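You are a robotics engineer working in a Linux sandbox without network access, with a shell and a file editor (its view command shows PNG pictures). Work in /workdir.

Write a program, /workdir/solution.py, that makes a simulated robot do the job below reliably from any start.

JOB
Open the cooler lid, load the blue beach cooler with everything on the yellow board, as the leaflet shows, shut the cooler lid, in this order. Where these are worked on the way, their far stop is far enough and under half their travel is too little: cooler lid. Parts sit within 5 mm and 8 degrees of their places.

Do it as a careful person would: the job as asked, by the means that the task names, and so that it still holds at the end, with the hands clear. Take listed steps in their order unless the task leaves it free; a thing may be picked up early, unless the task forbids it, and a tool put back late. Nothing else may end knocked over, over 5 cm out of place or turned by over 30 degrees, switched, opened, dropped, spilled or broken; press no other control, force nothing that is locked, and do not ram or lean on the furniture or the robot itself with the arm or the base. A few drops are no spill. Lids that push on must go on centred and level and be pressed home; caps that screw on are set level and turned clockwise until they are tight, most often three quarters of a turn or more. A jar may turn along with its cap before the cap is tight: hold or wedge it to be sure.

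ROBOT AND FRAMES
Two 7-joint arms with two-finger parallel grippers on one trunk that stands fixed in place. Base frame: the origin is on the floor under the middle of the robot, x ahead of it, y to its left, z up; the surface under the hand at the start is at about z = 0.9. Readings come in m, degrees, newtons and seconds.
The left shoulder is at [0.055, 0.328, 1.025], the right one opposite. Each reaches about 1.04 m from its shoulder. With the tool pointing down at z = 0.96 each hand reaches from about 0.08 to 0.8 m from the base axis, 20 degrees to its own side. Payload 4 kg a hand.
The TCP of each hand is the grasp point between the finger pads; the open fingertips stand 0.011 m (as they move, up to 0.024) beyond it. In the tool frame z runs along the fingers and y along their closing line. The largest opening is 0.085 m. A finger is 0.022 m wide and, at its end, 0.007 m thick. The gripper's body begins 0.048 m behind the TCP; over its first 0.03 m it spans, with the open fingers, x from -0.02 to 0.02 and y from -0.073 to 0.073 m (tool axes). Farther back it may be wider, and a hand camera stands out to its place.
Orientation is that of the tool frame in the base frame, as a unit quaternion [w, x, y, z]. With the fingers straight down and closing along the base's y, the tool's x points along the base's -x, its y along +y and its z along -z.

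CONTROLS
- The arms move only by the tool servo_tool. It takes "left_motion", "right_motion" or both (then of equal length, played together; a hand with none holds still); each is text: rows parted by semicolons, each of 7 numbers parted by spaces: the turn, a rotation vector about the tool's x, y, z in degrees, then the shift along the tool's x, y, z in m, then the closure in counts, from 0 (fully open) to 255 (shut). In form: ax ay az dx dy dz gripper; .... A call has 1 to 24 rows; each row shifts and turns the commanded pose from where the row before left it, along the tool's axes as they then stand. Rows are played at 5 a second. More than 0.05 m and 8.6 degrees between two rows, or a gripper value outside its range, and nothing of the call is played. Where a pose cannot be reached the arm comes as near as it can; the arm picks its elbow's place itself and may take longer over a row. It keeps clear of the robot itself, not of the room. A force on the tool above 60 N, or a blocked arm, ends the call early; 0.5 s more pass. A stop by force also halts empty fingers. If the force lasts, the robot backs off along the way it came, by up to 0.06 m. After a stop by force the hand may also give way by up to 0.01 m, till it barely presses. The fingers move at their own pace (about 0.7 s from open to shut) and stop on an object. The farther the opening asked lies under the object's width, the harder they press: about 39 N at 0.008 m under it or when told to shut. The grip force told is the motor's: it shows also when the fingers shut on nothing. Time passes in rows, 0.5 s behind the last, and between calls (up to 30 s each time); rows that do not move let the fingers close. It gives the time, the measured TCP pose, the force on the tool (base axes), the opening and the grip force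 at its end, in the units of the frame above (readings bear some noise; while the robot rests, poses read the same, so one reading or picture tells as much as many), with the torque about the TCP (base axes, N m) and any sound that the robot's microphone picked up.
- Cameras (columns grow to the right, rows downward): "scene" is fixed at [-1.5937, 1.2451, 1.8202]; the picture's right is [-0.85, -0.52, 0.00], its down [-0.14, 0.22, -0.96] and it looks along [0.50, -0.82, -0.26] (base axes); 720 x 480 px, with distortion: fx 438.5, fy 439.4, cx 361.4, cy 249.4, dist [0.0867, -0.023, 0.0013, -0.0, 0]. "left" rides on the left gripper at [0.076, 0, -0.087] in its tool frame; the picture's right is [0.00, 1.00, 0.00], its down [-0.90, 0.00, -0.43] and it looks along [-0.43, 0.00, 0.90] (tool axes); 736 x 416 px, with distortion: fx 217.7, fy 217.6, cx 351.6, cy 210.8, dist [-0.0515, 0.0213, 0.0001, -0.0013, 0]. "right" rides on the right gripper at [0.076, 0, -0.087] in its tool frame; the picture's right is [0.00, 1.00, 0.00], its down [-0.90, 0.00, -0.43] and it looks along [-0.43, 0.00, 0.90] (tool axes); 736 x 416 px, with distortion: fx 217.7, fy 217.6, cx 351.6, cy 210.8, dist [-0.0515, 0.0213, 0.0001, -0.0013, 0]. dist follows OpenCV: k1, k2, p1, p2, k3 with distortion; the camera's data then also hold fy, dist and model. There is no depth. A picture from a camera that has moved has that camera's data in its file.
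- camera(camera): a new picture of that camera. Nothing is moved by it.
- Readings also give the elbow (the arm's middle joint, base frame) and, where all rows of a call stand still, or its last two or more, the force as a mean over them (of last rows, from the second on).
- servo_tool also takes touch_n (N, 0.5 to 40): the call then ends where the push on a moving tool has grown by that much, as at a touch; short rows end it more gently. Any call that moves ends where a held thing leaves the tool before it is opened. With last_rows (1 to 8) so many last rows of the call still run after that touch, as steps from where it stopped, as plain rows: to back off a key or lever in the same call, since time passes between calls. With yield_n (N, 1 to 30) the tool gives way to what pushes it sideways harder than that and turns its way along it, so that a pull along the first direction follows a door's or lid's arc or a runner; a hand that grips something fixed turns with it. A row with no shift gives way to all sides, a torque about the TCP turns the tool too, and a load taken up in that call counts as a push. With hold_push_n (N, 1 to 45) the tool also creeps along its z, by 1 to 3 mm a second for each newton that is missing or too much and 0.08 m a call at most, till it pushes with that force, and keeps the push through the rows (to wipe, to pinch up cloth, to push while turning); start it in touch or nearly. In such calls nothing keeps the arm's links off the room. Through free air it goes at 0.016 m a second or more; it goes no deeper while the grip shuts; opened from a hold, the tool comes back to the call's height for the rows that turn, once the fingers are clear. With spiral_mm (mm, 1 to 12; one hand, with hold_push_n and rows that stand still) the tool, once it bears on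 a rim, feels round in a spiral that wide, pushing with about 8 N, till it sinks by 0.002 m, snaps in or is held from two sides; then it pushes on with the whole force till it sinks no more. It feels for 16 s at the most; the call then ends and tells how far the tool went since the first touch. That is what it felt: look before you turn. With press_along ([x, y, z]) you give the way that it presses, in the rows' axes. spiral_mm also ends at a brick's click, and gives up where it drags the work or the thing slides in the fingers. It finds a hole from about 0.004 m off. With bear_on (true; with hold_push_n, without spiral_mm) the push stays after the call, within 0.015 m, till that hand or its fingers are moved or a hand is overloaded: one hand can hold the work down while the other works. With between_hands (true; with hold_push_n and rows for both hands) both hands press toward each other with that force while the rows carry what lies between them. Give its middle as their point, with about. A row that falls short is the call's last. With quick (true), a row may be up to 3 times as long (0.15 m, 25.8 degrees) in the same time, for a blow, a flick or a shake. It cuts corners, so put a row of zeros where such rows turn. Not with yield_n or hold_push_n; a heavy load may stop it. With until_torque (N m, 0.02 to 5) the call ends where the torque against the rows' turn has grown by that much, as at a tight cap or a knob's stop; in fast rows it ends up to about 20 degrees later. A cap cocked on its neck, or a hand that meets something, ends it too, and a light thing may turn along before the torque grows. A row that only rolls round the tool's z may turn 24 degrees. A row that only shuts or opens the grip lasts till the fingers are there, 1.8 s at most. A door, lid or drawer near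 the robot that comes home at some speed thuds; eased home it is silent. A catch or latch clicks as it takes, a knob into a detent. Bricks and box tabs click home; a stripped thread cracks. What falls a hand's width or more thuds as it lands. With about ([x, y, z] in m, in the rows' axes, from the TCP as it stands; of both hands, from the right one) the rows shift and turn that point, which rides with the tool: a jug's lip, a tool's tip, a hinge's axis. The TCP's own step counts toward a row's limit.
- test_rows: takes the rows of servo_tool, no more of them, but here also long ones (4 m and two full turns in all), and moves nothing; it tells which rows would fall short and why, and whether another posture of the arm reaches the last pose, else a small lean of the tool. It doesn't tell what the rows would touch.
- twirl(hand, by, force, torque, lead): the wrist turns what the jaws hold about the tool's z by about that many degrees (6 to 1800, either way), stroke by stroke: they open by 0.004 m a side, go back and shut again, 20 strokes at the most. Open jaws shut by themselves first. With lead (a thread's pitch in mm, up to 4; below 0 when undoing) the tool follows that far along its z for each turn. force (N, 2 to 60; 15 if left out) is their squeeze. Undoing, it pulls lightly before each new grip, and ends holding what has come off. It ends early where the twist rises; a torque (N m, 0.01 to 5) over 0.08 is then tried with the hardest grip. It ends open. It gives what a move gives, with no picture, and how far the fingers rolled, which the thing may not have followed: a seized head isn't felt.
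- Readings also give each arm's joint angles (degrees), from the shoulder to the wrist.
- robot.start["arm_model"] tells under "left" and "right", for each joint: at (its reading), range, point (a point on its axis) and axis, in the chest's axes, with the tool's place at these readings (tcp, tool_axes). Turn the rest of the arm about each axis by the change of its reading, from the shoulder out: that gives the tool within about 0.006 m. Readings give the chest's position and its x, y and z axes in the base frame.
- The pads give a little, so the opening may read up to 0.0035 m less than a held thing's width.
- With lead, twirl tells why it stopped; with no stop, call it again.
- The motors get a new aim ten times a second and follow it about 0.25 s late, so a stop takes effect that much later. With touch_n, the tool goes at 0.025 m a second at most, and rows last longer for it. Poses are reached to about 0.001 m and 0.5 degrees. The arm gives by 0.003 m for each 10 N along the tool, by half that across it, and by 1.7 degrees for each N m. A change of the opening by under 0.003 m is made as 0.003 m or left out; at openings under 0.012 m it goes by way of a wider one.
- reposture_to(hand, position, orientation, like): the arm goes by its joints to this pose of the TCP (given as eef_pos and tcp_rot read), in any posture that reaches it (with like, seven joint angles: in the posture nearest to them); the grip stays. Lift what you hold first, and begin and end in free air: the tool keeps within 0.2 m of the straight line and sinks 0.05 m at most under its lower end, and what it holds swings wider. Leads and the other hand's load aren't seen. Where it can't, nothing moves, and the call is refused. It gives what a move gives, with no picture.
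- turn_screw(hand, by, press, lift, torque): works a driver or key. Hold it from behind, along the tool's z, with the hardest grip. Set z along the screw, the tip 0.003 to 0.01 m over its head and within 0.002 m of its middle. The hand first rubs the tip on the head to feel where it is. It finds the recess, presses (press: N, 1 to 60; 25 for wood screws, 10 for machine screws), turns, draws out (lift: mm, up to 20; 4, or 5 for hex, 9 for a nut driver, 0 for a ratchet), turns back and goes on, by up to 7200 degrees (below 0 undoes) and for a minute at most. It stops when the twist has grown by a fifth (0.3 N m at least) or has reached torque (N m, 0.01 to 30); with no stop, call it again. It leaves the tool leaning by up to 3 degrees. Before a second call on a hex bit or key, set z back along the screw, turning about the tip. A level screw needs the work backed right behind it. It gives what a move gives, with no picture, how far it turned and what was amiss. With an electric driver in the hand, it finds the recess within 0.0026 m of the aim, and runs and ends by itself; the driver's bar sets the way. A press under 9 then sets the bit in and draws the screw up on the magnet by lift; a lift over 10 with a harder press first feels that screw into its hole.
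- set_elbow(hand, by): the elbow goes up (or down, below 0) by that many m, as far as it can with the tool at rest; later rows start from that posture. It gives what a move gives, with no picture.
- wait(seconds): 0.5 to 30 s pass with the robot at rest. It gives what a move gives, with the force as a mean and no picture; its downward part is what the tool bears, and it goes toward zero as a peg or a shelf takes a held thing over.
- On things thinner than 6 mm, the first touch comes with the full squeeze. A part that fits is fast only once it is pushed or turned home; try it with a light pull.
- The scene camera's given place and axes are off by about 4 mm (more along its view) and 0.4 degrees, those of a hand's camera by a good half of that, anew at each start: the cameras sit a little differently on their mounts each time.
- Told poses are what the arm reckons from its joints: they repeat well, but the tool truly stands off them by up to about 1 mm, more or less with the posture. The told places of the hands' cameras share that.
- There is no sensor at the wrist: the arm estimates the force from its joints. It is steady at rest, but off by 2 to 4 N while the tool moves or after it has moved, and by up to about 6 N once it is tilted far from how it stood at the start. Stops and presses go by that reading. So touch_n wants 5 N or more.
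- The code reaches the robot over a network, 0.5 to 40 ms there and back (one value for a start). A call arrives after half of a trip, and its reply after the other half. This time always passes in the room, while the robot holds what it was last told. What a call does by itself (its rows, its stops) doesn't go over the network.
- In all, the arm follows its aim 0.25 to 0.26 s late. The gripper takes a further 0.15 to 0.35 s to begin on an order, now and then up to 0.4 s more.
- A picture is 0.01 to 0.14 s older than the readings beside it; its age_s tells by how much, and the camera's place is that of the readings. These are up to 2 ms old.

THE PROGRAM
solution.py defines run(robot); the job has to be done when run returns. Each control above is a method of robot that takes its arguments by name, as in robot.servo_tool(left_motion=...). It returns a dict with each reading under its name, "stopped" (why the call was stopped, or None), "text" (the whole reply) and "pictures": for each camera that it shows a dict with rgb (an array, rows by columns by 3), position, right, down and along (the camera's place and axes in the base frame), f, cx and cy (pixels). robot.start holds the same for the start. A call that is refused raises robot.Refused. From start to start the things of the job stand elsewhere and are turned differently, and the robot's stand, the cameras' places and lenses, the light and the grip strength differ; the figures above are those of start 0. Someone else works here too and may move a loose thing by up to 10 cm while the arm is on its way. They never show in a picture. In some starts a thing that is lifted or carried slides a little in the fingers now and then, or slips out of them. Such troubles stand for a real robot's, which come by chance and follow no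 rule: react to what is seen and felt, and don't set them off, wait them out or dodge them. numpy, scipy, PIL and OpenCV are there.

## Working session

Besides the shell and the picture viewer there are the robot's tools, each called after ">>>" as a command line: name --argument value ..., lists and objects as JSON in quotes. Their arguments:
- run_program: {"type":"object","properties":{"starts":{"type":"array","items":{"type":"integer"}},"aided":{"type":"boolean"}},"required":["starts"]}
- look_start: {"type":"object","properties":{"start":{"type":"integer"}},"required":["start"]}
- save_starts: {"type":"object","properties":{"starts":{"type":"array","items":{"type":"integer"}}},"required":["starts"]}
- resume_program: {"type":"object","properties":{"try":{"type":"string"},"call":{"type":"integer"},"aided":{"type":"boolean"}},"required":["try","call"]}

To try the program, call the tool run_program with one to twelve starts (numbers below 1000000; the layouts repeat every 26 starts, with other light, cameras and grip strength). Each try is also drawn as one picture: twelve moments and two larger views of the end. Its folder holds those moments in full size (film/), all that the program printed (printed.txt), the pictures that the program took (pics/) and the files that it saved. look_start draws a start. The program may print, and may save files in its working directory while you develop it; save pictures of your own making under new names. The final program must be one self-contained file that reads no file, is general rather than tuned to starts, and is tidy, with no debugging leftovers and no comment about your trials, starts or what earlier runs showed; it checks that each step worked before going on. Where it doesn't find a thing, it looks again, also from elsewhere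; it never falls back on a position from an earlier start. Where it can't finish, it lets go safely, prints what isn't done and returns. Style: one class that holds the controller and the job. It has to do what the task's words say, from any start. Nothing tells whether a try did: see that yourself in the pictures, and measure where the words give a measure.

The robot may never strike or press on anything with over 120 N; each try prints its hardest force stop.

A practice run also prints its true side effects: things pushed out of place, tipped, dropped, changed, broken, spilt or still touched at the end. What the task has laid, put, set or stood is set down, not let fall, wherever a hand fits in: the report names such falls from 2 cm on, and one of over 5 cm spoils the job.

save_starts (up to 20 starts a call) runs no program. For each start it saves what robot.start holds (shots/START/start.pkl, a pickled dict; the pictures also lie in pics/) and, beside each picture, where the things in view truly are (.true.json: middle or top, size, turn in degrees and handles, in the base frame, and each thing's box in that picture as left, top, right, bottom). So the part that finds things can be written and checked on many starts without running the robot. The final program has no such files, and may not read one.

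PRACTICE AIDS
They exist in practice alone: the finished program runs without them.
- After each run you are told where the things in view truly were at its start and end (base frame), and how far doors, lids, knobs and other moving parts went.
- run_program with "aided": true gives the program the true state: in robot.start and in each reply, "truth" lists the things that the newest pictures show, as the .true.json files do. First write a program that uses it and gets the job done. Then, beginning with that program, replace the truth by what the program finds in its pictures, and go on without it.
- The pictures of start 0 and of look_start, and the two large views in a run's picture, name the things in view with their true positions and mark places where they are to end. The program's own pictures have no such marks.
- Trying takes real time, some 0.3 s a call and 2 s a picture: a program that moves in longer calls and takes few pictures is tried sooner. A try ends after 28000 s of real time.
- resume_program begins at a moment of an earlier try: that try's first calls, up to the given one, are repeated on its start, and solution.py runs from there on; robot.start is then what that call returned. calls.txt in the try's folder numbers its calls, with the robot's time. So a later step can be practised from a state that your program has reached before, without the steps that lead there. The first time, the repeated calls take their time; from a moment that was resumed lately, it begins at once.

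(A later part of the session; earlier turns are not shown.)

```bash
cd /workdir && sed -n 330,545p src/job.py
```

```text
        lift = [shift(*0.045 * pose[:3, 2])]
        if name == "insert":
            far = place(pose, np.c_[rounded(0.0835, 0.1232, 0.0135), np.zeros(20)])[:, 0].max()
            clear_of_handle = min(0, self.cooler[0, 3] - 0.157 - far)
            lift = [shift(z=0.012), shift(clear_of_handle, 0, 0.012), shift(clear_of_handle, 0, 0.057)]
        self.likely[name] = place(inv(self.board), pose[:3, 3])[1]
        self.occupied = {y for y in self.occupied if abs(y - self.likely[name]) > 0.02}
        held = inv(self.take(pose @ part.hold, part.width, *lift)) @ pose
        here = self.tcp()
        aside = here[1, 3] - self.cooler[1, 3]
        return held, [shift(z=0.075) @ here, shift(0, np.clip(aside, -0.25, 0.25) - aside, 0.13) @ here]

    def seat(self, name):
        return self.cooler @ (shift(z=FLOOR) if name == "insert" else self.nest) @ PARTS[name].seat

    def contents(self):
        inside = [(PARTS[name].shape, self.cooler @ self.nest @ PARTS[name].seat) for name in self.loaded]
        return [(OPEN_COOLER, self.cooler), *inside]

    def posed(self, pose, held):
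        """The tool's pose that brings the held part to this pose, leaned if that is out of reach."""
        return self.eased(pose @ inv(held), pose)

    def aim(self, name, held, dangling=False):
        """Measures anew how the part sits in the fingers."""
        view = self.look()
        pose, support = find_held(view, PARTS[name], view.tool @ held, dangling)
        if support < 0.5:
            raise Trouble(f"the {name} does not sit in the fingers as it was taken")
        seen = inv(view.tool) @ pose
        if PARTS[name].head and abs(place(inv(held) @ seen, [0, 0, -0.044])[0]) < 0.004:
            return blend(held, seen, 0.5)
        return seen

    def lower(self, seat, held, over, inside, home):
        """Feels a part into its opening, a little aside if it strikes the edge, and on down. Heights are over the seat."""
        for x, y in ((0, 0), (0, 2.5), (0, -2.5), (2.5, 0), (-2.5, 0), (0, 5), (0, -5), (5, 0), (-5, 0)):
            aimed = shift(x / 1000, y / 1000) @ seat
            self.move(self.posed(aimed @ shift(z=over), held), step=0.02)
            if (self.feel(self.posed(aimed @ shift(z=inside), held), step=0.003) < 0.004
                    and self.feel(aimed @ shift(z=home) @ inv(held), force=7) < 0.016):
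                return
            self.move(self.posed(aimed @ shift(z=over), held), step=0.02)
        raise Trouble("the part does not go into its place")

    def load_insert(self, name):
        held, way = self.pick(name, self.locate(name), "right", 0.04)
        rim = RIM - FLOOR
        self.move(*way, self.seat(name) @ shift(z=rim + 0.025) @ inv(held), step=0.03)
        held = self.aim(name, held)
        self.lower(self.seat(name), held, rim + 0.008, rim - 0.025, -0.002)
        self.release(0.04)
        self.move(shift(z=0.06) @ self.tcp(), step=0.03)

    def load_stone(self, name):
        held, way = self.pick(name, self.locate_upright(name), "right", 0.055)
        inward = -np.sign(PARTS[name].seat[1, 3])
        self.move(*way, self.posed(self.seat(name) @ shift(0, 0.02 * inward, 0.16), held), step=0.03)
        held = self.aim(name, held)
        way = [self.seat(name) @ shift(0, y * inward, z) for y, z in ((0.015, 0.13), (0.008, 0.1), (0.004, 0.07))]
        self.move(*(self.posed(pose, held) for pose in way), step=0.02)
        self.lower(self.seat(name), held, 0.047, 0.02, -0.0015)
        self.release(0.05)
        here = self.tcp()
        self.move(self.eased(shift(0, 0.008 * inward, 0.04) @ here), self.eased(shift(-0.06, 0.058 * inward, 0.1) @ here), step=0.02)

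    def pack_hand(self, name, pose):
        """The hand that stretches least to take the pack and to seat it."""
        ends = pose @ shift(z=0.12) @ PARTS[name].hold, shift(z=0.04) @ self.seat(name) @ PARTS[name].hold
        return min(SIDE, key=lambda hand: max(self.stretch(end, hand) for end in ends) + 0.03 * (hand != self.hand))

    def load_pack(self, name):
        pose = self.locate_upright(name)
        held, way = self.pick(name, pose, self.pack_hand(name, pose), 0.055)
        outward = np.sign(PARTS[name].seat[1, 3])
        lean = shift(0, 0.001 * outward)
        if abs(PARTS[name].seat[1, 3]) > 0.05:
            lean = lean @ shift(z=0.0014) @ turn("x", 6 * outward)
        self.move(*way, self.posed(shift(z=0.16) @ self.seat(name) @ lean, held), step=0.03)
        held = self.aim(name, held)
        seat = self.seat(name) @ lean
        self.move(*(self.posed(shift(z=z) @ seat, held) for z in (0.12, 0.08)), step=0.02)
        self.lower(seat, held, 0.047, 0.02, -0.0015)
        self.release(0.03)
        self.move(self.eased(shift(*0.035 * seat[:3, 2]) @ self.tcp()), step=0.01)
        self.move(self.eased(shift(-0.03, 0, 0.04) @ self.tcp()))

    def is_loaded(self, name):
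        """Looks into the cooler: does the part sit in its place?"""
        view, part = self.look_inside(), PARTS[name]
        others = self.contents()[:1] + self.contents()[2:]
        if name != "insert":
            others.append((part.shape, self.seat(name)))
        guess = at_height(self.cooler @ self.nest, self.cooler[2, 3] + FLOOR)
        pose, support = seek(view, PARTS["insert"].shape, guess, 0.003, 0.003, [np.eye(4)], 0.001, (1.5, 1.5, 0.4, 0, 0, 0.7), others)[0]
        if support > 0.55:
            self.nest = inv(self.cooler) @ pose
        if name == "insert":
            return support > 0.6
        leans = (0,) if part.head else (-6, -3, 0, 3, 6)
        poses = [self.seat(name) @ turn("x", lean) for lean in leans]
        guess = search([view], part.shape, poses, lattice(0.003, 0.003, 0, 0.001), self.contents(), pitch=3)[0][1]
        pose, support = fit([view], part.shape, guess, (1, 1, 1, 2, 1, 1), self.contents())
        return support > (0.59 if "stone" in name else 0.5) and shade(view, part, pose) > 0.7

    # ---- The pins: each is pinched by its stem, laid out in the board's middle and taken there by its head.

    def lying(self, name, x, y, stem):
        height = 0.0165 if name == "thermometer" else 0.0065
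        return self.board @ shift(x, y, BOARD + height) @ turn("z", stem + 180) @ turn("y", 90)

    def nearer_hand(self, point):
        return "left" if point[1] > self.board[1, 3] + 0.15 else "right"

    def locate_pin(self, name, xs=(-0.15, 0.22), ys=(-0.49, 0.58), others=()):
        """Looks over a patch of the board and the counter round it, first where the pin is likeliest."""
        lookouts = [(y, lean) for y in (-0.32, 0.0, 0.32) if ys[0] < y < ys[1] for lean in (0, -22 if y else 22)]
        lookouts.sort(key=lambda item: (abs(item[0] - self.likely[name]), bool(item[1]) != self.failures % 2))
        best, merit, others = None, 0.0, [(COOLER_BULK, self.cooler), *others]
        for y, lean in lookouts:
            target = place(self.board, [0, y, BOARD])
            self.approach(self.nearer_hand(target), self.viewpoint(target, 0.37, turn("x", lean) @ tool(0, 15), up=16))
            for found, support, pose in find_pins(self.look(), name, self.board, others, xs, np.clip([y - 0.26, y + 0.26], *ys)):
                doubt = 0.1 * self.tries_at(pose, 360) + 0.4 * max(0, abs(place(inv(self.board), pose[:3, 3])[1] - self.likely[name]) - 0.2)
                if found > 1.45 and support > 0.42 and found - doubt > merit:
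                    best, merit = pose, found - doubt
            if merit > 1.9:
                break
        return best

    def tries_at(self, pose, within):
        """How often this step has been tried at this place, with an attitude within so many degrees."""
        return sum(distance < 0.025 and angle < within for distance, angle in (gap(pose, tried) for tried in self.tried))

    def see_pin(self, name, near, earlier=None):
        """The pin's pose by a new picture, alone or together with an earlier one."""
        view, walls = self.look(), [(TRAY, self.board)]
        if earlier is None:
            x, y, _ = place(inv(self.board), near[:3, 3])
            found = find_pins(view, name, self.board, [], (x - 0.06, x + 0.06), (y - 0.06, y + 0.06), [near])
            _, support, pose = max(found, key=lambda item: item[0] + item[1])
        else:
            pose, support = fit_pin([earlier, view], name, self.board, near, walls)
            support = min(support, fit([view], PARTS[name].shape, pose, (1, 1, 1, 1, 1, 1), walls)[1])
        if support < 0.43:
            raise Trouble(f"the {name} is no longer where it was")
        return pose, view

    def clearance(self, pose, opening):
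        """Least distances of the gripper from the surfaces below and from what stands on them."""
        tip, half = fingertip(opening), opening / 2
        outline = [(0.011, half, tip - 0.04), (0.011, half, tip - 0.02), (0.011, half, tip), (0.011, 0, tip), (0.011, half + 0.007, tip),
                   (0.011, half + 0.013, tip - 0.006), (0.014, half + 0.014, tip - 0.04), (0.014, half + 0.031, tip - 0.047),
                   (0.018, 0.066, -0.075), (0.038, 0.03, -0.105), (0.045, 0.045, -0.25)]
        line = np.concatenate([np.linspace(a, b, 5) for a, b in zip(outline, outline[1:])])
        points = [line * [sx, sy, 1] for sx in np.linspace(-1, 1, 7) for sy in (-1, 1)]
        points.append([[x, y, z] for x, z in ((0.088, -0.087), (0.1, -0.11), (-0.053, -0.087)) for y in (-0.02, 0.02)])
        points = place(pose, np.concatenate(points))
        x, y, z = place(inv(self.board), points).T
        floor = np.minimum(z - COUNTER, np.max([abs(x) - 0.107, abs(y) - 0.462, z - BOARD], 0))
        things = [np.max([abs(x) - 0.05, abs(abs(y)[:, None] - WALLS).min(1) - 0.0023, z - BOARD - 0.032], 0),
                  np.maximum(np.hypot(x, abs(y) - 0.41) - 0.009, z - BOARD - 0.032),
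                  np.maximum(y + 0.464, 0.87 * (0.55 * (z - BOARD) - 0.12 - x))]
        things += [np.maximum(abs(y - holder) - 0.013, np.hypot(x, z - BOARD - 0.0485) - (0.07 if abs(holder) < 0.2 else 0.0575))
                   for holder in self.occupied]
        x, y, z = place(inv(self.cooler), points).T
        things += [np.max([abs(x) - 0.106, abs(y) - 0.146, z - RIM], 0), np.max([abs(x + 0.07) - 0.075, abs(y) - 0.16, abs(z - 1.0) - 0.03], 0)]
        return floor.min(), np.min(things)

    def strain(self, grasp, opening, hand=None):
        """How much a grasp cramps the gripper and the arm."""
        (floor, things), stretch = self.clearance(grasp, opening), self.stretch(grasp, hand)
        excesses = (0.0012 - floor, 0.008 - things, 0.001 - things, abs(self.roll(grasp, hand)) - 140, grasp[2, 2] + 0.65,
                    0.36 - stretch, stretch - 0.7)
        return np.maximum(excesses, 0) @ (400, 100, 800, 0.025, 3, 10, 30)

    def pinches(self, name, pose, rest, like):
        """Ways to pinch a pin and lay it down at rest, best first: the tool's poses there and here, and the width held."""
        part, upward = PARTS[name], np.degrees(np.arctan2(-pose[2, 1], -pose[2, 0]))
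        rolls = range(0, 360, 15) if abs(pose[2, 2]) > 0.8 else upward + np.arange(-36, 37, 12)
        if name == "marker":
            rolls = [roll for roll in rolls if abs(wrap(roll, 180)) < 60]
        places = [(-along, STEM) for along in (0.02, 0.016, 0.028, 0.036)] + [(part.head / 2, part.width)]
        options = []
        for pitch, spin in product((90, 75, 105, 62, 118, 135), (0, 180)):
            holds = []
            for (along, width), depth in product(places, (0.008, 0.006, 0.004, 0.0025)):
                hold = shift(z=along) @ tool(0, pitch, spin) @ shift(z=depth - fingertip(width))
                on_head = max(0, 0.015 + 0.014 * max(0, -hold[2, 2]) + along * abs(hold[0, 2])) if along < 0 else 0.001
                cost = self.strain(rest @ hold, width + 0.01) + 400 * on_head - 30 * depth + abs(pitch - 90) / 300 + 8 * abs(along + 0.02)
                holds.append((cost, hold, width))
            for roll in rolls:
                rolled, aslant = pose @ turn("z", roll), abs(wrap(roll, 180)) * (name == "marker")
                cost, hold, width = min(((cost + self.strain(rolled @ hold, width + 0.01) + aslant * (width + 0.004), hold, width)
                                         for cost, hold, width in holds), key=lambda item: item[0])
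                grasp = rolled @ hold
                cost += (1 + grasp[2, 2]) / 3 + 0.3 * (self.tries_at(grasp, 20) + self.tries_at(grasp @ turn("z", 180), 12))
                if cost < 3 + self.failures / 4:
                    change = 0 if like is None else min(gap(like, grasp)[1] / 100, 0.4)
                    options.append((cost + change, grasp, rest @ hold, width))
        return [option[1:] for option in sorted(options, key=lambda option: option[0])]

    def is_clear(self, way, margin):
        poses = [blend(a, b, share) for a, b in zip(way, way[1:]) for share in np.arange(1, 7) / 6]
        return all(self.clearance(pose, self.width)[1] > margin for pose in poses)

    def plan_pinch(self, name, pose, rest, like=None):
        """The best pinch that the arm can carry through: the way to before it, the grasp, its width and the way on to the rest."""
        here = self.tcp()
        for grasp, down, width in self.pinches(name, pose, rest, like)[:40]:
            way_in, high, self.width = [], at_height(here, max(here[2, 3], BOARD + 0.16)), width + 0.01
            if like is None or gap(like, grasp)[0] > 0.03 or gap(like, grasp)[1] > 26:
                way_in = [high, *self.way_round(high, grasp @ shift(z=-0.16)), grasp @ shift(z=-0.085)]
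            for height in BOARD + np.array([0.09 if self.loaded else 0.17, 0.21]):
                start = at_height(grasp @ shift(z=-0.08), height)
                way_on = [start, *self.way_round(start, at_height(down, height)), shift(z=0.03) @ down, down]
```

```bash
cd /workdir && cat src/find.py && cat dev3/q9.py dev3/q8.py dev3/ev.py
```

```text
def camera_mount(picture):
    """How the camera really sits on its hand, from where the open fingers show in the picture."""
    view, fingers = View(picture, np.eye(4), None), finger_shape()
    guess = search([view], fingers, [view.tool], lattice(0.006, 0.006, 0.011, 0.001), blur=1.5)[0][1]
    pose, support = fit([view], fingers, guess, (4, 4, 6, 0.4, 0.4, 0.4), reaches=(4, 3, 2, 1.5, 1.5))
    return inv(CAMERA) @ inv(pose) @ view.tool @ CAMERA, support


def turns(axis, angles):
    return [turn(axis, angle) for angle in angles]


def seek(view, shape, frame, x, y, attitudes, step, spread, others=(), about=(0, 0, 0), count=2, keep=None):
    """The best matches of a shape within x and y of a level frame, as poses with their support."""
    xs, ys = (np.linspace(-half, half, 2 * int(np.ceil(half / 12 / step)) + 1)[1::2] for half in (x, y))
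    poses = [frame @ shift(a, b) @ attitude for a in xs for b in ys for attitude in attitudes]
    shifts = lattice(x / len(xs) + step / 2, y / len(ys) + step / 2, 0, step) @ frame[:3, :3].T
    found = search([view], shape, poses, shifts, others, pitch=4 if step < 0.003 else 8, blur=max(1.0, step / 0.0025))
    kept = [pose for _, pose in found if keep is None or keep(pose)]
    fits = [fit([view], shape, pose, spread, others, about=about) for pose in kept[:count]]
    return sorted(fits, key=lambda item: -item[1])


def shade(view, part, pose, colour=None):
    """How much of the part's top has its colour, or the given one."""
    return view.read(view.tint(colour or part.colour), view.project(place(pose, part.spots))).mean()


def find_cooler(view, near, shut, x, y):
    shape = SHUT_COOLER if shut else OPEN_COOLER
    yaws, step = ((-3, 0, 3), 0.002) if x < 0.05 else (range(-24, 25, 6), 0.005)
    return seek(view, shape, at_height(near, 0), x, y, turns("z", yaws), step, (4, 4, 1.5, 0, 0, 2), count=3)[0]


def find_lid(view, cooler):
    """How many degrees the lid stands open."""
    poses = [cooler @ HINGE @ turn("y", angle) @ inv(HINGE) for angle in range(0, 114, 2)]
    return gap(cooler, search([view], LID, poses, lattice(0.002, 0.002, 0.002), blur=1.5)[0][1])[1]


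def find_standing(view, part, board, frame, x, y, attitudes, step, count=2, least=0.57):
    """A part that stands or leans on the board near the frame, or None."""
    spread = (3, 2, 0.7, 1, 0.3, 1) if part.holders and attitudes[0][2, 2] > 0.999 else (3, 3, 2, 2, 2, 2)
    fits = seek(view, part.shape, frame, x, y, attitudes, step, spread, [(TRAY, board)], (0, 0, 0.05), count,
                lambda pose: shade(view, part, pose) > 0.5)
    return next((pose for pose, support in fits if support > least and shade(view, part, pose) > 0.65), None)


def find_fallen(views, name, board, y):
    """The pose of a stone or pack that leans or lies about that far along the board, and its support."""
    part, eye = PARTS[name], views[0].pose[:3, 3]
    shape = LABELLED_PACK if "pack" in name else part.shape
    body = place(MIDDLE @ ON_EDGE, np.c_[circle(0.047 if "pack" in name else 0.025), np.zeros(24)])

    def coloured(pose, view):
        return view.read(view.tint(part.colour), view.project(place(pose, body))).mean() > 0.5

    def rests(pose):
        return -0.007 < pose[2, 3] - rested(board, shape, pose)[2, 3] < 0.04

    def fitted(pose):
        return fit(views, shape, pose, (4, 4, 4, 6, 6, 6), [(TRAY, board)], (5, 4, 3, 2, 1.5, 1.5), MIDDLE[:3, 3])

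    attitudes = [turn("z", yaw) @ turn("x", lean) @ inv(MIDDLE) for yaw in range(-60, 61, 12) for lean in range(-108, 109, 12)]
    tiles = [board @ shift(x, y + along, BOARD + 0.047) for x, along in product((-0.055, 0.025, 0.105), (-0.16, -0.08, 0, 0.08, 0.16))]
    rough = search(views[:1], shape, [a @ b for a, b in product(tiles, attitudes)], lattice(0.04, 0.04, 0, 0.004), pitch=7, blur=1.5)
    middles, found = [(pose @ MIDDLE)[:3, 3] for _, pose in rough if coloured(pose, views[0])], []
    for _ in range(3):
        if middles:
            middle = middles[0]
            shifts = lattice(0.012, 0.012, 0, 0.004)[:, None] + np.arange(-0.044, 0.045, 0.004)[:, None] * unit(middle - eye)
            poses = [shift(*(middle - board[:3, 3])) @ board @ attitude for attitude in attitudes]
            found += search(views, shape, poses, shifts.reshape(-1, 3), pitch=7, blur=1.5)
            middles = [other for other in middles if np.linalg.norm(other - middle) > 0.02]
    guesses = [pose for _, pose in sorted(found, key=lambda item: -item[0]) if rests(pose)][:20]
    fits = [fitted(pose) for pose in guesses]
    if "pack" in name:
        for pose, _ in sorted(fits, key=lambda item: -item[1])[:3]:
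            rolled = [pose @ MIDDLE @ roll @ inv(MIDDLE) for roll in turns("y", range(0, 360, 8))]
            fits.append(fitted(search(views, shape, rolled, lattice(0.004, 0.004, 0.004), [(TRAY, board)], pitch=3)[0][1]))
    fits = [(pose, support) for pose, support in fits if rests(pose) and all(coloured(pose, view) for view in views)]
    return max(fits, key=lambda item: item[1], default=(None, 0.0))


def overshoot(view, pose):
    """How much longer a pin's stem looks in the picture than it should at this pose."""
    grid = np.stack(np.meshgrid(0, [-0.0045, -0.0013, 0.0013, 0.0045], -np.arange(0.028, 0.06, 0.0003), indexing="ij"), -1)[0]
    rgb = np.log(view.read(view.rgb, view.project(place(pose, grid))) + 12)
    contrast = np.linalg.norm(rgb[::2] - rgb[1::2], axis=2).sum(0)
    return -grid[0, np.cumsum(contrast - 0.4 * np.median(contrast[:45])).argmax(), 2] - 0.0454


def find_held(view, part, guess, dangling=False):
    """The pose of a part that may have slid or swivelled between the pads, and its support."""
    swivels = np.arange(-15, 16, 1.5) if part.head else range(-70, 71, 2) if dangling else (0,)
    pivot = view.tool @ shift(z=0.016 * dangling)
    poses = [pivot @ turn("y", angle) @ inv(pivot) @ guess for angle in swivels]
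    found = search([view], part.shape, poses, lattice(0.009, 0, 0.012, 0.001) @ view.tool[:3, :3].T, pitch=3, blur=0.8, toll=10)
    if part.head:
        fits = [fit([view], part.shape, pose, (1.5, 0.4, 1.5, 0.4, 0.05, 0.4), about=(0, 0, 0.007)) for _, pose in found]
        return max(fits, key=lambda item: item[1] - 100 * abs(overshoot(view, item[0])))
    closing = np.abs(guess[:3, :3].T @ view.tool[:3, 1])
    spread = np.r_[1.5 - 1.1 * closing, 0.4 + 2 * closing]
    return fit([view], part.shape, found[0][1], spread, about=place(inv(guess), view.tool[:3, 3]))


def find_dial(view, seat):
    """The seated thermometer's pose, the heading of its red needle there in degrees, and the support."""
    part = PARTS["thermometer"]
    pose, support = seek(view, part.shape, seat, 0.005, 0.005, [np.eye(4)], 0.001, (2, 2, 1, 1, 1, 0), about=(0, 0, part.head))[0]

    def face(points):
        return np.log(view.read(view.rgb, view.project(place(pose, np.insert(points, 2, part.head, 2)))) + 12)

    centres = lattice(0.003, 0.003, 0, 0.00025)[:, None, :2]
    hub = centres[(face(centres + circle(0.003)) - face(centres + circle(0.0006)))[..., 0].mean(1).argmax()]
    rays = face(hub + circle(1.0, count=360)[:, None] * np.arange(0.003, 0.009, 0.0005)[:, None])
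    redness = np.convolve(np.tile((rays[..., 0] - rays[..., 1]).mean(1), 3), np.hanning(31), "same")
    return pose, redness[360:720].argmax(), support


def find_board(view, near):
    """The board, as the rectangle of its size that holds the most yellow."""
    yellow, step, found = view.tint("yellow"), 0.004, []
    grid = np.stack(np.meshgrid(np.arange(-0.26, 0.26, step), np.arange(-0.7, 0.7, step), BOARD), -1)[:, :, 0]
    for yaw in range(-20, 21):
        frame = near @ turn("z", yaw)
        share = cv2.blur(view.read(yellow, view.project(place(frame, grid))), (53, 231), borderType=cv2.BORDER_CONSTANT)
        x, y, _ = grid[share > share.max() - 0.002].mean(0)
        found.append((share.max(), frame @ shift(x, y)))
    share, guess = max(found, key=lambda item: item[0])
    pose, support = fit([view], TRAY, guess, (5, 5, 0, 0, 0, 1), reaches=(4, 3, 2, 1.5, 1.5))
    return pose, min(support, 2 * share)


def ground(board, points):
    x, y, _ = place(inv(board), points).T
    return np.where((abs(x) < 0.105) & (abs(y) < 0.46), BOARD, COUNTER)


def rested(board, shape, pose):
    """The pose lowered or raised until the shape touches the board or the counter."""
    points = place(pose, np.linspace(shape.ends[:, 0], shape.ends[:, 1], 9).reshape(-1, 3))
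    return shift(z=(ground(board, points) - points[:, 2]).max()) @ pose


def spot_pins(view, name, board, x, y):
    """Likely places of a pin in a patch of the board's frame, best first: a head with a thin grey ridge running from it."""
    step, middle = 0.0015, PARTS[name].head / 2
    spans = [np.arange(low - 0.06, high + 0.06, step) for low, high in (x, y)]
    grid = np.stack(np.meshgrid(*spans, BOARD + 0.01), -1)[:, :, 0]
    pixels = view.project(place(board, grid))
    rgb, free, orange = (view.read(image, pixels) for image in (view.rgb, view.free, view.tint("orange")))
    grey = np.clip((0.6 - cv2.cvtColor(rgb, cv2.COLOR_RGB2HSV)[..., 1]) / 0.2, 0, 1) * free
    sharp = np.log(rgb + 12) @ np.array([[1, 0, 0], [-1, -1, 0.5], [0, 1, 0]], np.float32)
    soft = cv2.GaussianBlur(sharp, (0, 0), 1.5)
    inside = np.clip(np.minimum(0.105 - abs(grid[..., 0]), 0.46 - abs(grid[..., 1])) / 0.006, 0, 1).astype(np.float32)

    def at(image, away):
        return cv2.warpAffine(image, np.c_[np.eye(2), -away / step], image.shape[1::-1], borderMode=cv2.BORDER_REPLICATE)

    def ridge(image, away):
        strength = np.maximum(((image - at(image, away)) * (image - at(image, -away))).sum(2), 0)
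        return grey * strength / (strength + 0.04)

    blob, allowed = cv2.blur(orange, (13, 13)), 1
    if name == "thermometer":
        allowed = cv2.dilate(blob, np.ones((25, 25))) < 0.45
        yellow, known = (sum(at(image * inside, away) for away in circle(0.025, count=16)) for image in (1 - grey, free))
        blob = cv2.blur(grey * inside, (9, 9)) * np.minimum(yellow / np.maximum(known, 6), 1) ** 3
    scores = []
    for along in circle(1.0, count=48):
        across = along[::-1] * [1, -1]
        line = ridge(sharp, 0.007 * across)
        stem = sum(at(line, (middle + far) * along) for far in (0.009, 0.016, 0.023, 0.03, 0.037)) / 5
        stem = np.maximum(stem - 0.5 * at(line, (middle + 0.057) * along), 0)
        scores.append(blob * (0.4 + 0.6 * stem))
        if name == "thermometer":
            slab = ridge(soft, 0.017 * along)
            disc = (at(slab, 0.009 * across) + at(slab, -0.009 * across) + ridge(soft, 0.023 * across)) / 3
            scores[-1] = np.maximum(scores[-1], stem * disc * (0.7 + 0.3 * cv2.dilate(inside, np.ones((21, 21)))))
    best, way = allowed * np.sqrt(np.max(scores, 0)), np.argmax(scores, 0) * 7.5
    peaks = (best == cv2.dilate(best, np.ones((21, 21)))) & (best > 0.35)
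    peaks &= (abs(grid[..., :2] - [np.mean(x), np.mean(y)]) < [np.ptp(x) / 2, np.ptp(y) / 2]).all(2)
    found = [(score, board @ shift(*point) @ turn("z", yaw + 180) @ turn("y", 90) @ shift(z=-middle))
             for score, point, yaw in zip(best[peaks], grid[peaks], way[peaks])]
    return sorted(found, key=lambda item: -item[0])


def fit_pin(views, name, board, guess, others=()):
    """The pose of a pin whose head is near the guess's, out of the ways in which it can lie or stand."""
    part, middle = PARTS[name], PARTS[name].head / 2
    head = shift(*place(guess, [0, 0, middle]))
    rolls = (0, 90) if name == "marker" else (0,)
    x, y, _ = np.abs(place(inv(board), head[:3, 3]))
    hooked = [(0, 0.032), (34, 0.007), (71, 0.027), (90, 0.032)] if x < 0.07 and 0.14 < y < 0.38 else []
    families = [(lift, [turn("z", yaw) @ turn("y", 90 + tilt) @ turn("z", roll) for yaw in range(0, 360, 6)])
                for tilt, lift in [(0, 0), (-17, 0), (-32, 0), (20, 0), *hooked] for roll in rolls]
    families.append((0, [turn("z", spin) @ turn("y", 180) for spin in range(0, 180, 15 if name == "marker" else 180)]))
    body, yellow = np.r_[part.spots, lattice(z=0.015, step=0.005) - [0, 0, 0.024]], views[-1].tint("yellow")
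    fits = []
    for rank, (lift, attitudes) in enumerate(families):
        poses = [shift(z=lift) @ rested(board, part.shape, head @ attitude @ shift(z=-middle)) for attitude in attitudes]
        spread = (0.4, 2, 2, 4, 0.7, 0) if rank == 0 else (1, 2, 2, 4, 3, 6 * (name == "marker"))
        for score, pose in search(views, part.shape, poses, lattice(0.012, 0.012, 0, 0.0015), others, pitch=3, blur=0.7)[:2]:
            pose, support = fit(views, part.shape, pose, spread, others, about=(0, 0, middle))
            bare = views[-1].read(yellow, views[-1].project(place(pose, body))).mean()
            orange = shade(views[-1], part, pose, "orange")
            support *= min(1, 0.4 + 1.5 * (orange if name == "marker" else 0.8 - orange))
            likely = 0.08 * pose[:3, 2] @ guess[:3, 2] + 0.03 * (rank == 0)
            fits.append((support + score - 0.3 * bare + likely, pose, support))
    return max(fits, key=lambda item: item[0])[1:]


def find_pins(view, name, board, others, x, y, guesses=()):
    """What looks like the pin in a patch of the board's frame, clear of the other things: merit, support and pose of each."""
    spots = spot_pins(view, name, board, x, y)
    for other, where in others:
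        eye = place(inv(where), view.pose[:3, 3])
        spots = [spot for spot in spots if not other.covers(eye, place(inv(where) @ spot[1], [[0, 0, 0]]))[0]]
    fits = [(score, *fit_pin([view], name, board, guess)) for score, guess in spots[:3] + [(0.45, guess) for guess in guesses]]
    return [(2 * score + support, support, pose) for score, pose, support in fits]
exec(open('/workdir/dev3/ev.py').read())
import re
seen=set()
for d in sorted(glob.glob('/workdir/runs/0[45]*_start*'),key=lambda d:(int(d.split('start')[1])%26,d)):
    run=os.path.basename(d)
    if not os.path.exists(d+'/shots.pkl'): continue
    S=shots(run); L=[s for s in S if s['name'].startswith('secure') and 'locate_pin' in s['tag']]
    if not L: continue
    t=[t for s in L for t in s['truth'] if t['name']=='dial thermometer']
    if not t: continue
    t=t[0]; x,y,z=place(inv(L[0]['board']),t['centre'])
    log=open(d+'/log.txt').read(); part=log[log.index('STEP secure'):log.index('STEP insert')]
    loc=re.findall(r'locate (none|thermometer.*err.*)',part); loc=[re.sub(r'thermometer.*err','',l) for l in loc]
    later=[u for s in S if s['name'] in('left stone','right stone') for u in s['truth'] if u['name']=='dial thermometer']
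    mv=np.linalg.norm(np.array(later[-1]['centre'])-t['centre'])*1000 if later else -1
    if x<-0.06 or loc!=['none']: print(int(run.split('start')[1])%26,run,round(x,3),round(y,3),z,t['yaw'],loc,'LAID' if 'release' in part else '','TROUBLE' if 'TROUBLE' in part else '',round(mv))
exec(open('/workdir/dev3/ev.py').read())
for run in sys.argv[1:]:
    S=shots(run); last=None; print(run)
    for i,s in enumerate(S):
        t=[t for t in s['truth'] if t['name']=='dial thermometer']
        if t and (last is None or np.linalg.norm(np.array(t[0]['centre'])-last)>0.0015) and (s['name'] not in('thermometer','marker') or last is None or t[0]['centre'][2]<.5): last=np.array(t[0]['centre']); print('  ',i,s['time'],s['name'],s['tag'],last,t[0]['yaw'],t[0]['tilt'])
        if s['name']=='thermometer': break
import sys,time; sys.path[:0]=['/workdir/dev3','/workdir']
from ds import *
from tools_m import montage
exec(open('/workdir/src/geo.py').read()+open('/workdir/src/eye.py').read()+open('/workdir/src/shapes.py').read()+open('/workdir/src/find.py').read())
np.set_printoptions(precision=4,suppress=True,linewidth=170)
PINS={n:dict(stem=0.044) for n in ("thermometer","marker")}
_a=open('/workdir/dev3/aid.py').read(); exec(_a[:_a.index('class Aided')])
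FP,FM=pickle.load(open('/workdir/dev3/fing.pkl','rb'))
SC=np.repeat([1e-3,np.pi/180],3)
BIAS=np.eye(4)
if os.path.exists('/workdir/dev3/bias.npy'): BIAS=nudge(np.load('/workdir/dev3/bias.npy'))
_M=pickle.load(open('/workdir/dev3/mounts.pkl','rb')) if os.path.exists('/workdir/dev3/mounts.pkl') else {}
def mount(run,h):
    run=next((r for r,k in _M if k==h and r.split('start')[1]==run.split('start')[1] and not np.allclose(_M[r,k],np.eye(4))),run)
    if (run,h) not in _M:
        st=run.split('start')[1]; f=f'/workdir/shots/{st}/start.pkl'
        P=[pickle.load(open(f,'rb'))['pictures'][h]] if os.path.exists(f) else [pic(s) for s in shots(run) if s['hand']==h and s['width']>0.084][:3]
        _M[run,h]=max((camera_mount(p) for p in P),key=lambda m:m[1])[0] if P else np.eye(4); pickle.dump(_M,open('/workdir/dev3/mounts.pkl','wb'))
    return _M[run,h]
RUNS=sorted({r for r,h in FM if h=='right' and not r.startswith('013')})
def sel(name,tags,runs=None):
    for run in runs or RUNS:
        for s in shots(run):
            if name in s['name'] and any(s['tag']==t or (t.endswith('*') and s['tag'].startswith(t[:-1])) for t in tags):
                s['run']=run; yield s
def view(s): return View(pic(s),mount(s['run'],s['hand']),s['width'])
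def overlay(v,items,size=None,k=4,gamma=1.0,others=(),centre=None):
    P=np.concatenate([v.project(v.outline(sh,T,2.5,others)[0]) for sh,T in items])
    if centre is None: centre=(P.min(0)+P.max(0))/2 if len(P) else (352,208)
    if size is None: size=np.ptp(P,axis=0)+30
    o=np.round(np.array(centre)-np.array(size)/2).astype(int); w,h=map(int,size)
    M=np.array([[k,0,-o[0]*k+(k-1)/2],[0,k,-o[1]*k+(k-1)/2]],float)
    im=cv2.warpAffine(np.clip(255*(np.maximum(v.rgb,0)/255)**gamma,0,255).astype(np.uint8)[:,:,::-1].copy(),M,(w*k,h*k),flags=cv2.INTER_CUBIC)
    for p in P:
        x,y=np.round(M@[*p,1]).astype(int)
        if 0<=y<h*k-1 and 0<=x<w*k-1: im[y:y+2,x:x+2]=(255,0,255)
    return im
```

```bash
cd /workdir && python3 dev3/q9.py 2>&1 | tail -50; cat dev3/spy.py; sed -n 305,332p src/job.py
```

```text
0 046_start78 -0.082 -0.422 0.9274877473209538 -63.0 [' [-0.4 -0.4 -0.6] 0'] LAID  126
0 054_start130 -0.083 -0.421 0.9274275940430783 -63.0 [' [ 0.7 -0.3 -0.6] 0'] LAID  124
2 041_start54 0.058 -0.386 0.9269873429732682 98.0 [' [-95.4 217.7  -5.1] -17']   2
3 043_start81 -0.096 -0.264 0.9269758481457959 -152.0 [' [ 1.4  0.7 -0.4] 0'] LAID  38
3 046_start107 -0.096 -0.266 0.9275095175245841 -152.0 [' [ -3.5 -40.6   8.6] 20'] LAID  35
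3 054_start133 -0.095 -0.267 0.9273543289884517 -152.0 [' [ 1.1  1.9 -0.5] 0'] LAID  39
3 056_start133 -0.095 -0.267 0.9270111854040941 -152.0 [' [ 0.5  2.4 -1.1] 0'] LAID  38
3 056_start3 -0.094 -0.263 0.9279189887357234 -152.0 [' [-0.4 -0.3 -0.4] 0'] LAID  40
3 057_start3 -0.095 -0.264 0.9272456163452438 -152.0 [' [28.2  5.7 -5.2] -17']   4723
5 043_start83 0.052 -0.408 0.9273973833448909 15.0 [' [-94.7 238.4  -4.9] -16']   1
5 057_start135 0.055 -0.407 0.9281277023709983 15.0 [' [-170.7  -31.6   -5.6] -32']  TROUBLE 1
6 046_start84 -0.094 -0.339 0.9275948540883502 -22.0 [' [-0.6  1.3 -0.4] 0'] LAID  47
7 043_start85 -0.075 -0.432 0.927543295640138 -153.0 [' [-0.2 -1.1 -0.4] 0']   2
11 043_start89 0.079 -0.421 0.9279832217378258 2.0 [' [-160.7  -50.1   -0.4] 0']  TROUBLE 2
14 041_start40 -0.097 -0.439 0.9150861148080343 -101.0 [' [1.1 0.7 1. ] 0']   0
14 043_start92 -0.096 -0.438 0.9159021472825563 -101.0 [' [-0.1  2.8  7. ] -16']  TROUBLE 0
17 046_start95 -0.092 -0.153 0.9282650029354641 106.0 [' [-0.5  1.1 -0.4] 0']   2
18 041_start44 -0.097 -0.424 0.927551055414811 32.0 [' [ 2.  -1.1 -0.4] 0']   2
20 046_start98 0.037 -0.434 0.9281365644129305 95.0 [' [-73.6 264.8  -0.4] 0']   2
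21 046_start99 -0.075 -0.409 0.9282163193420943 141.0 ['none']   2
21 054_start125 -0.078 -0.409 0.927317906951417 141.0 ['none']   2
22 046_start100 -0.09 -0.388 0.9280664249374009 -126.0 [' [ 0.  -2.5 -0.4] 0'] LAID  90
22 054_start126 -0.088 -0.388 0.9279844561829508 -126.0 [' [ 0.6 -0.4 -0.4] 0'] LAID  95
23 046_start101 -0.05 -0.407 0.9279316399559362 70.0 [' [-63.4  34.6  -0.5] 0']  TROUBLE 2
23 054_start127 -0.051 -0.405 0.9265971826927821 70.0 [' [-12.2   2.2  -0.4] 0']   2
24 041_start50 -0.037 -0.118 0.9275651979986331 -114.0 [' [ -38.  -351.7   -0.4] 0']   0
24 054_start128 -0.035 -0.115 0.9273467716594487 -114.0 [' [ -96.2 -288.     8.5] 20']  TROUBLE 2


import pickle, traceback, sys
_AID
PINS = {n: dict(stem=0.044) for n in ("thermometer", "marker")}
class Spy(CoolerJob):
    def __init__(s, robot):
        s.log = open("log.txt", "w"); s.shots = []; s.last = things(robot.start); s.step = ""
        super().__init__(robot); cam = robot.camera
        class R:
            def __getattr__(_, n): return getattr(robot, n)
            def camera(_, **k): s.reply = cam(**k); return s.reply
        s.robot = R()
    def say(s, *a): print(f"{s.state['time_s']:6.1f}", *a, file=s.log, flush=True)
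    def play(s, poses, step=0.04, **o):
        try: return super().play(poses, step, **o)
        finally:
            r = s.state
            if len(poses):
                extra = [l[:140] for l in r["text"].split("\n") if "heard" in l or "reach" in l]
                s.say(sys._getframe(1).f_code.co_name, sys._getframe(2).f_code.co_name, s.hand[0], poses[-1][:3, 3].round(3), "e", ((s.tcp()[:3, 3] - poses[-1][:3, 3]) * 1000).round(1), "F", s.reading("force"),
                      "w", s.reading("gripper_width"), s.reading("finger_force"), "J", np.round(s.reading("joint angles")).astype(int), (r["stopped"] or "")[:110], *extra)
    def look(s):
        v = super().look(); r = s.reply; s.last = things(r); p = dict(r["pictures"][s.hand]); p["rgb"] = None
        tag = sys._getframe(1).f_code.co_name + "<" + sys._getframe(2).f_code.co_name
        s.shots.append(dict(hand=s.hand, name=s.step, tag=tag, truth=s.last, pic=p, tcp=s.tcp(), width=s.reading("gripper_width"), time=s.state["time_s"], cooler=s.cooler, board=s.board, nest=s.nest, loaded=list(s.loaded)))
        s.say("  LOOK", len(s.shots) - 1, s.step, tag); return v
    def judge(s, what, name, pose, limit):
        c = [t for t in s.last if t["name"] == NAMES.get(name, name.replace(" pack", " tortilla pack"))]
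        if not c: s.say("    ", what, name, pose[:3, 3].round(3)); return
        t = min(c, key=lambda t: np.linalg.norm(np.array(t["centre"]) - pose[:3, 3]))
        mid = t["size"][2] / 2 - (0.044 if name in PINS else 0)
        e = (place(pose, [0, 0, mid]) - t["centre"]) * 1000
        tilt = np.degrees(np.arccos(np.clip(pose[2, 2], -1, 1))) - t.get("tilt", 0)
        s.say("    ", what, name, t["centre"], t.get("yaw"), t.get("tilt"), "err", e.round(1), round(tilt))
        if (np.linalg.norm(e) > limit or abs(tilt) > limit + 2) and (what != "locate" or np.linalg.norm(e) > 40): print(round(s.state["time_s"]), "OFF", what, name, e.round(), round(tilt))
    def see_standing(s, name, *a):
        p = super().see_standing(name, *a); s.judge("standing", name, p, 4.5); return p
    def see_pin(s, name, near, earlier=None):
        p, v = super().see_pin(name, near, earlier); s.judge("pin", name, p, 5 if earlier else 25); return p, v
    def locate_pin(s, name, *a):
        p = super().locate_pin(name, *a)
        if p is not None: s.judge("locate", name, p, 25)
        else: s.say("     locate none")
        return p
    def aim(s, name, held, **k):
        h = super().aim(name, held, **k); s.judge("held", name, s.tcp() @ h, 3.5); s.say("     slide", (offset(inv(held) @ h) / np.repeat([1e-3, np.pi / 180], 3)).round(1)); return h
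    def see_dial(s):
        p, a = super().see_dial(); t = [t for t in s.last if "therm" in t["name"]]
        if t: s.say("     dial", a, "true", round(wrap(heading(s.seat("insert")) - 90 - t[0]["yaw"])), ((p[:2, 3] - t[0]["centre"][:2]) * 1000).round(1), t[0]["tilt"])
        return p, a
    def lid_angle(s):
        a = super().lid_angle(); s.say("     lid", round(a)); return a
    def lower(s, *a):
        t = s.state["time_s"]; super().lower(*a); s.say("     lowered in", round(s.state["time_s"] - t))
        if s.state["time_s"] - t > 12: print(round(t), "SLOW lower", s.step, round(s.state["time_s"] - t))
    def back_off(s):
        tb = sys.exc_info()[2]
        where = [f.name for f in traceback.extract_tb(tb)][2:] if tb else []
        print("   at", round(s.state["time_s"]), "shot", len(s.shots) - 1, ">".join(w for w in where[-4:] if w != "move")); s.say("TROUBLE", sys.exc_info()[1], where); super().back_off()
    def insist(s, what, *a):
        s.step = what; s.say("STEP", what); return super().insist(what, *a)
def run(robot):
    j = Spy(robot)
    try: j.run(); print(round(j.state["time_s"]))
    except Exception as e: print("CRASH", j.state["time_s"], repr(e)[:200], [(f.name, f.lineno) for f in traceback.extract_tb(e.__traceback__)])
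    pickle.dump(j.shots, open("shots.pkl", "wb"))
                pose = find_standing(self.overview, part, self.board, *patch)
                if pose is not None:
                    return pose
        raise Trouble(f"the {name} was not found")

    def see_standing(self, name, near, least=0.57):
        upright, attitudes = shift(*near[:3, 3]) @ turn("z", heading(near)), turns("z", (-2, 0, 2))
        if PARTS[name].holders and near[2, 2] < 0.996:
            attitudes = [inv(upright) @ near @ lean for lean in turns("x", (-4, 0, 4))]
        pose = find_standing(self.look(), PARTS[name], self.board, upright, 0.012, 0.008, attitudes, 0.001, least=least)
        if pose is None:
            raise Trouble(f"the {name} is no longer where it was")
        return pose

    def pick(self, name, pose, hand, opening):
        """Lifts a standing part; gives its pose in the tool's frame and the way on to above the cooler's rim."""
        part, azimuth = PARTS[name], np.degrees(np.arctan2(pose[1, 3] - 0.33 * SIDE[hand], 0.6))
        if name == "insert" and abs(wrap(heading(pose) - azimuth)) > 90:
            pose = pose @ turn("z", 180)
        self.approach(hand, self.viewpoint(place(pose, [0, 0, 0.06]), 0.27, turn("x", 0.4 * azimuth) @ tool(0, 20)))
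        pose = self.see_standing(name, pose, 0.47)
        self.swing(pose @ shift(z=0.06) @ part.hold)
        pose = self.see_standing(name, pose)
        self.width = opening
        self.move(pose @ shift(z=0.035) @ part.hold)
        lift = [shift(*0.045 * pose[:3, 2])]
        if name == "insert":
            far = place(pose, np.c_[rounded(0.0835, 0.1232, 0.0135), np.zeros(20)])[:, 0].max()
```

```bash
cd /workdir && grep -h "secure the thermometer:" runs/0[45]*_start*/printed.txt | sort | uniq -c; for r in 057_start135 054_start128 046_start101 043_start89 043_start92; do echo == $r; sed -n '/STEP secure/,/STEP insert/p' runs/$r/log.txt | grep -v "^ *[0-9.]* \(move\|play\) " | cut -c1-170; done
```

```text
      3 secure the thermometer: the thermometer is no longer where it was
      3 secure the thermometer: the thermometer lay where the right hand could not get at it
== 057_start135
  55.2 STEP secure the thermometer
  58.6 unwind limber r [ 0.35 -0.28  1.26] e [-0.6 -0.4  0.4] F [0.6, -1.2, -1.4] w 0.0853 0.0 J [ -92   17 -132   77   22  102  -32] 
  67.8   LOOK 5 secure the thermometer survey<locate
  76.2   LOOK 6 secure the thermometer locate_pin<locate_pin
  78.5   LOOK 7 secure the thermometer locate_pin<locate_pin
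  78.5      locate thermometer [0.434, -0.411, 0.928] 15.0 90 err [-170.7  -31.6   -5.6] -32
  82.0   LOOK 8 secure the thermometer see_pin<see_pin
  82.0      pin thermometer [0.434, -0.411, 0.928] 15.0 90 err [-153.4  -75.1   -1.4] 20
  82.0 TROUBLE the thermometer lay where the right hand could not get at it ['lay_out']
  85.3 back_off back_off r [ 0.201 -0.395  1.14 ] e [0.3 0.2 0. ] F [2.9, 0.5, -0.4] w 0.0853 0.0 J [  0 -36  -8 115  17  87  -3] 
  86.0 grip back_off r [ 0.201 -0.395  1.14 ] e [ 0.1 -0.4 -0.2] F [2.6, 0.5, -0.2] w 0.0853 0.0 J [  0 -36  -7 115  17  87  -3] 
  86.0 STEP insert
== 054_start128
  46.8 STEP secure the thermometer
  49.2   LOOK 5 secure the thermometer survey<locate
  58.0   LOOK 6 secure the thermometer locate_pin<locate_pin
  60.3   LOOK 7 secure the thermometer locate_pin<locate_pin
  60.3      locate thermometer [0.299, -0.249, 0.928] -114.0 90 err [ -96.2 -288.     8.5] 20
  64.4   LOOK 8 secure the thermometer see_pin<see_pin
  64.4      pin thermometer [0.299, -0.249, 0.928] -114.0 90 err [ -60.5 -291.3   -0.4] 0
  73.9   LOOK 9 secure the thermometer see_pin<see_pin
  73.9 TROUBLE the thermometer is no longer where it was ['lay_out', 'see_pin', 'see_pin']
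  77.0 back_off back_off r [ 0.243 -0.519  1.14 ] e [0.3 0.4 0.1] F [-0.6, -1.2, -1.0] w 0.0156 0.1 J [ -65  -13  -21  101    4   84 -136] 
  79.0 grip back_off r [ 0.244 -0.518  1.14 ] e [ 0.2 -0.2  0.3] F [0.1, -0.9, -0.4] w 0.0847 0.0 J [ -65  -13  -21  100    4   84 -136] 
  81.3 unwind limber r [ 0.35 -0.28  1.26] e [-0.6  0.1 -1.3] F [0.5, -2.5, -1.5] w 0.0847 0.0 J [ -63  -18  -44   77  -17  101 -166] 
  89.9 STEP insert
== 046_start101
  55.6 STEP secure the thermometer
  58.1 unwind limber r [ 0.35 -0.28  1.26] e [ 0.7 -1.6 -1.2] F [-0.9, -2.0, -0.3] w 0.0851 0.0 J [ -95   17 -133   77   22  101  -32] 
  66.6   LOOK 5 secure the thermometer survey<locate
  76.5   LOOK 6 secure the thermometer locate_pin<locate_pin
  78.9   LOOK 7 secure the thermometer locate_pin<locate_pin
  78.9      locate thermometer [0.329, -0.435, 0.928] 70.0 90 err [-63.4  34.6  -0.5] 0
  82.8   LOOK 8 secure the thermometer see_pin<see_pin
  82.8 TROUBLE the thermometer is no longer where it was ['lay_out', 'see_pin', 'see_pin']
  85.3 back_off back_off r [ 0.2   -0.356  1.14 ] e [0.3 0.8 1.1] F [-0.5, 1.1, -1.5] w 0.0851 0.1 J [  2 -34 -15 114  15  89 -11] 
  86.1 grip back_off r [ 0.2   -0.356  1.141] e [-0.1  0.  -0.4] F [-0.5, 1.3, -1.4] w 0.0851 0.0 J [  2 -34 -15 114  15  89 -11] 
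  86.1 STEP insert
== 043_start89
  54.1 STEP secure the thermometer
  56.6 unwind limber r [ 0.35 -0.28  1.26] e [-0.8 -1.1  0.5] F [2.1, 1.7, 0.3] w 0.0851 0.1 J [ -86   20 -131   77   26  103  -36] 
  65.6   LOOK 5 secure the thermometer survey<locate
  76.0   LOOK 6 secure the thermometer locate_pin<locate_pin
  78.3   LOOK 7 secure the thermometer locate_pin<locate_pin
  78.3      locate thermometer [0.414, -0.483, 0.928] 2.0 90 err [-160.7  -50.1   -0.4] 0
  82.3   LOOK 8 secure the thermometer see_pin<see_pin
  82.3      pin thermometer [0.414, -0.483, 0.928] 2.0 90 err [-170.2  -48.9    8.5] 20
  82.3 TROUBLE the thermometer lay where the right hand could not get at it ['lay_out']
  85.6 back_off back_off r [ 0.175 -0.466  1.14 ] e [ 0.  -0.6  0.2] F [-1.1, 2.2, -2.4] w 0.0851 0.0 J [  8 -41   8 116  25  88   5] 
  86.3 grip back_off r [ 0.175 -0.467  1.14 ] e [ 0.1  0.  -0.2] F [-1.1, 2.1, -2.5] w 0.0851 0.1 J [  8 -41   8 116  25  88   5] 
  86.3 STEP insert
== 043_start92
  45.3 STEP secure the thermometer
  47.8   LOOK 5 secure the thermometer survey<locate
  57.5   LOOK 6 secure the thermometer locate_pin<locate_pin
  60.3   LOOK 7 secure the thermometer locate_pin<locate_pin
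  60.3      locate thermometer [0.243, -0.59, 0.916] -101.0 90 err [-0.1  2.8  7. ] -16
  64.4   LOOK 8 secure the thermometer see_pin<see_pin
  64.4      pin thermometer [0.243, -0.59, 0.916] -101.0 90 err [-0.4  1.7 -0.4] 0
  64.4 TROUBLE the thermometer lay where the right hand could not get at it ['lay_out']
  68.6 back_off back_off r [ 0.164 -0.522  1.14 ] e [-0.3  0.1  0.3] F [0.1, 0.3, 0.1] w 0.0851 0.1 J [ -5 -39  18 115  24  81  25] 
  69.3 grip back_off r [ 0.164 -0.522  1.14 ] e [ 0.  -0.1 -0.1] F [0.2, 0.3, 0.1] w 0.0851 0.1 J [ -6 -39  18 115  24  81  25] 
  69.3 STEP insert
```

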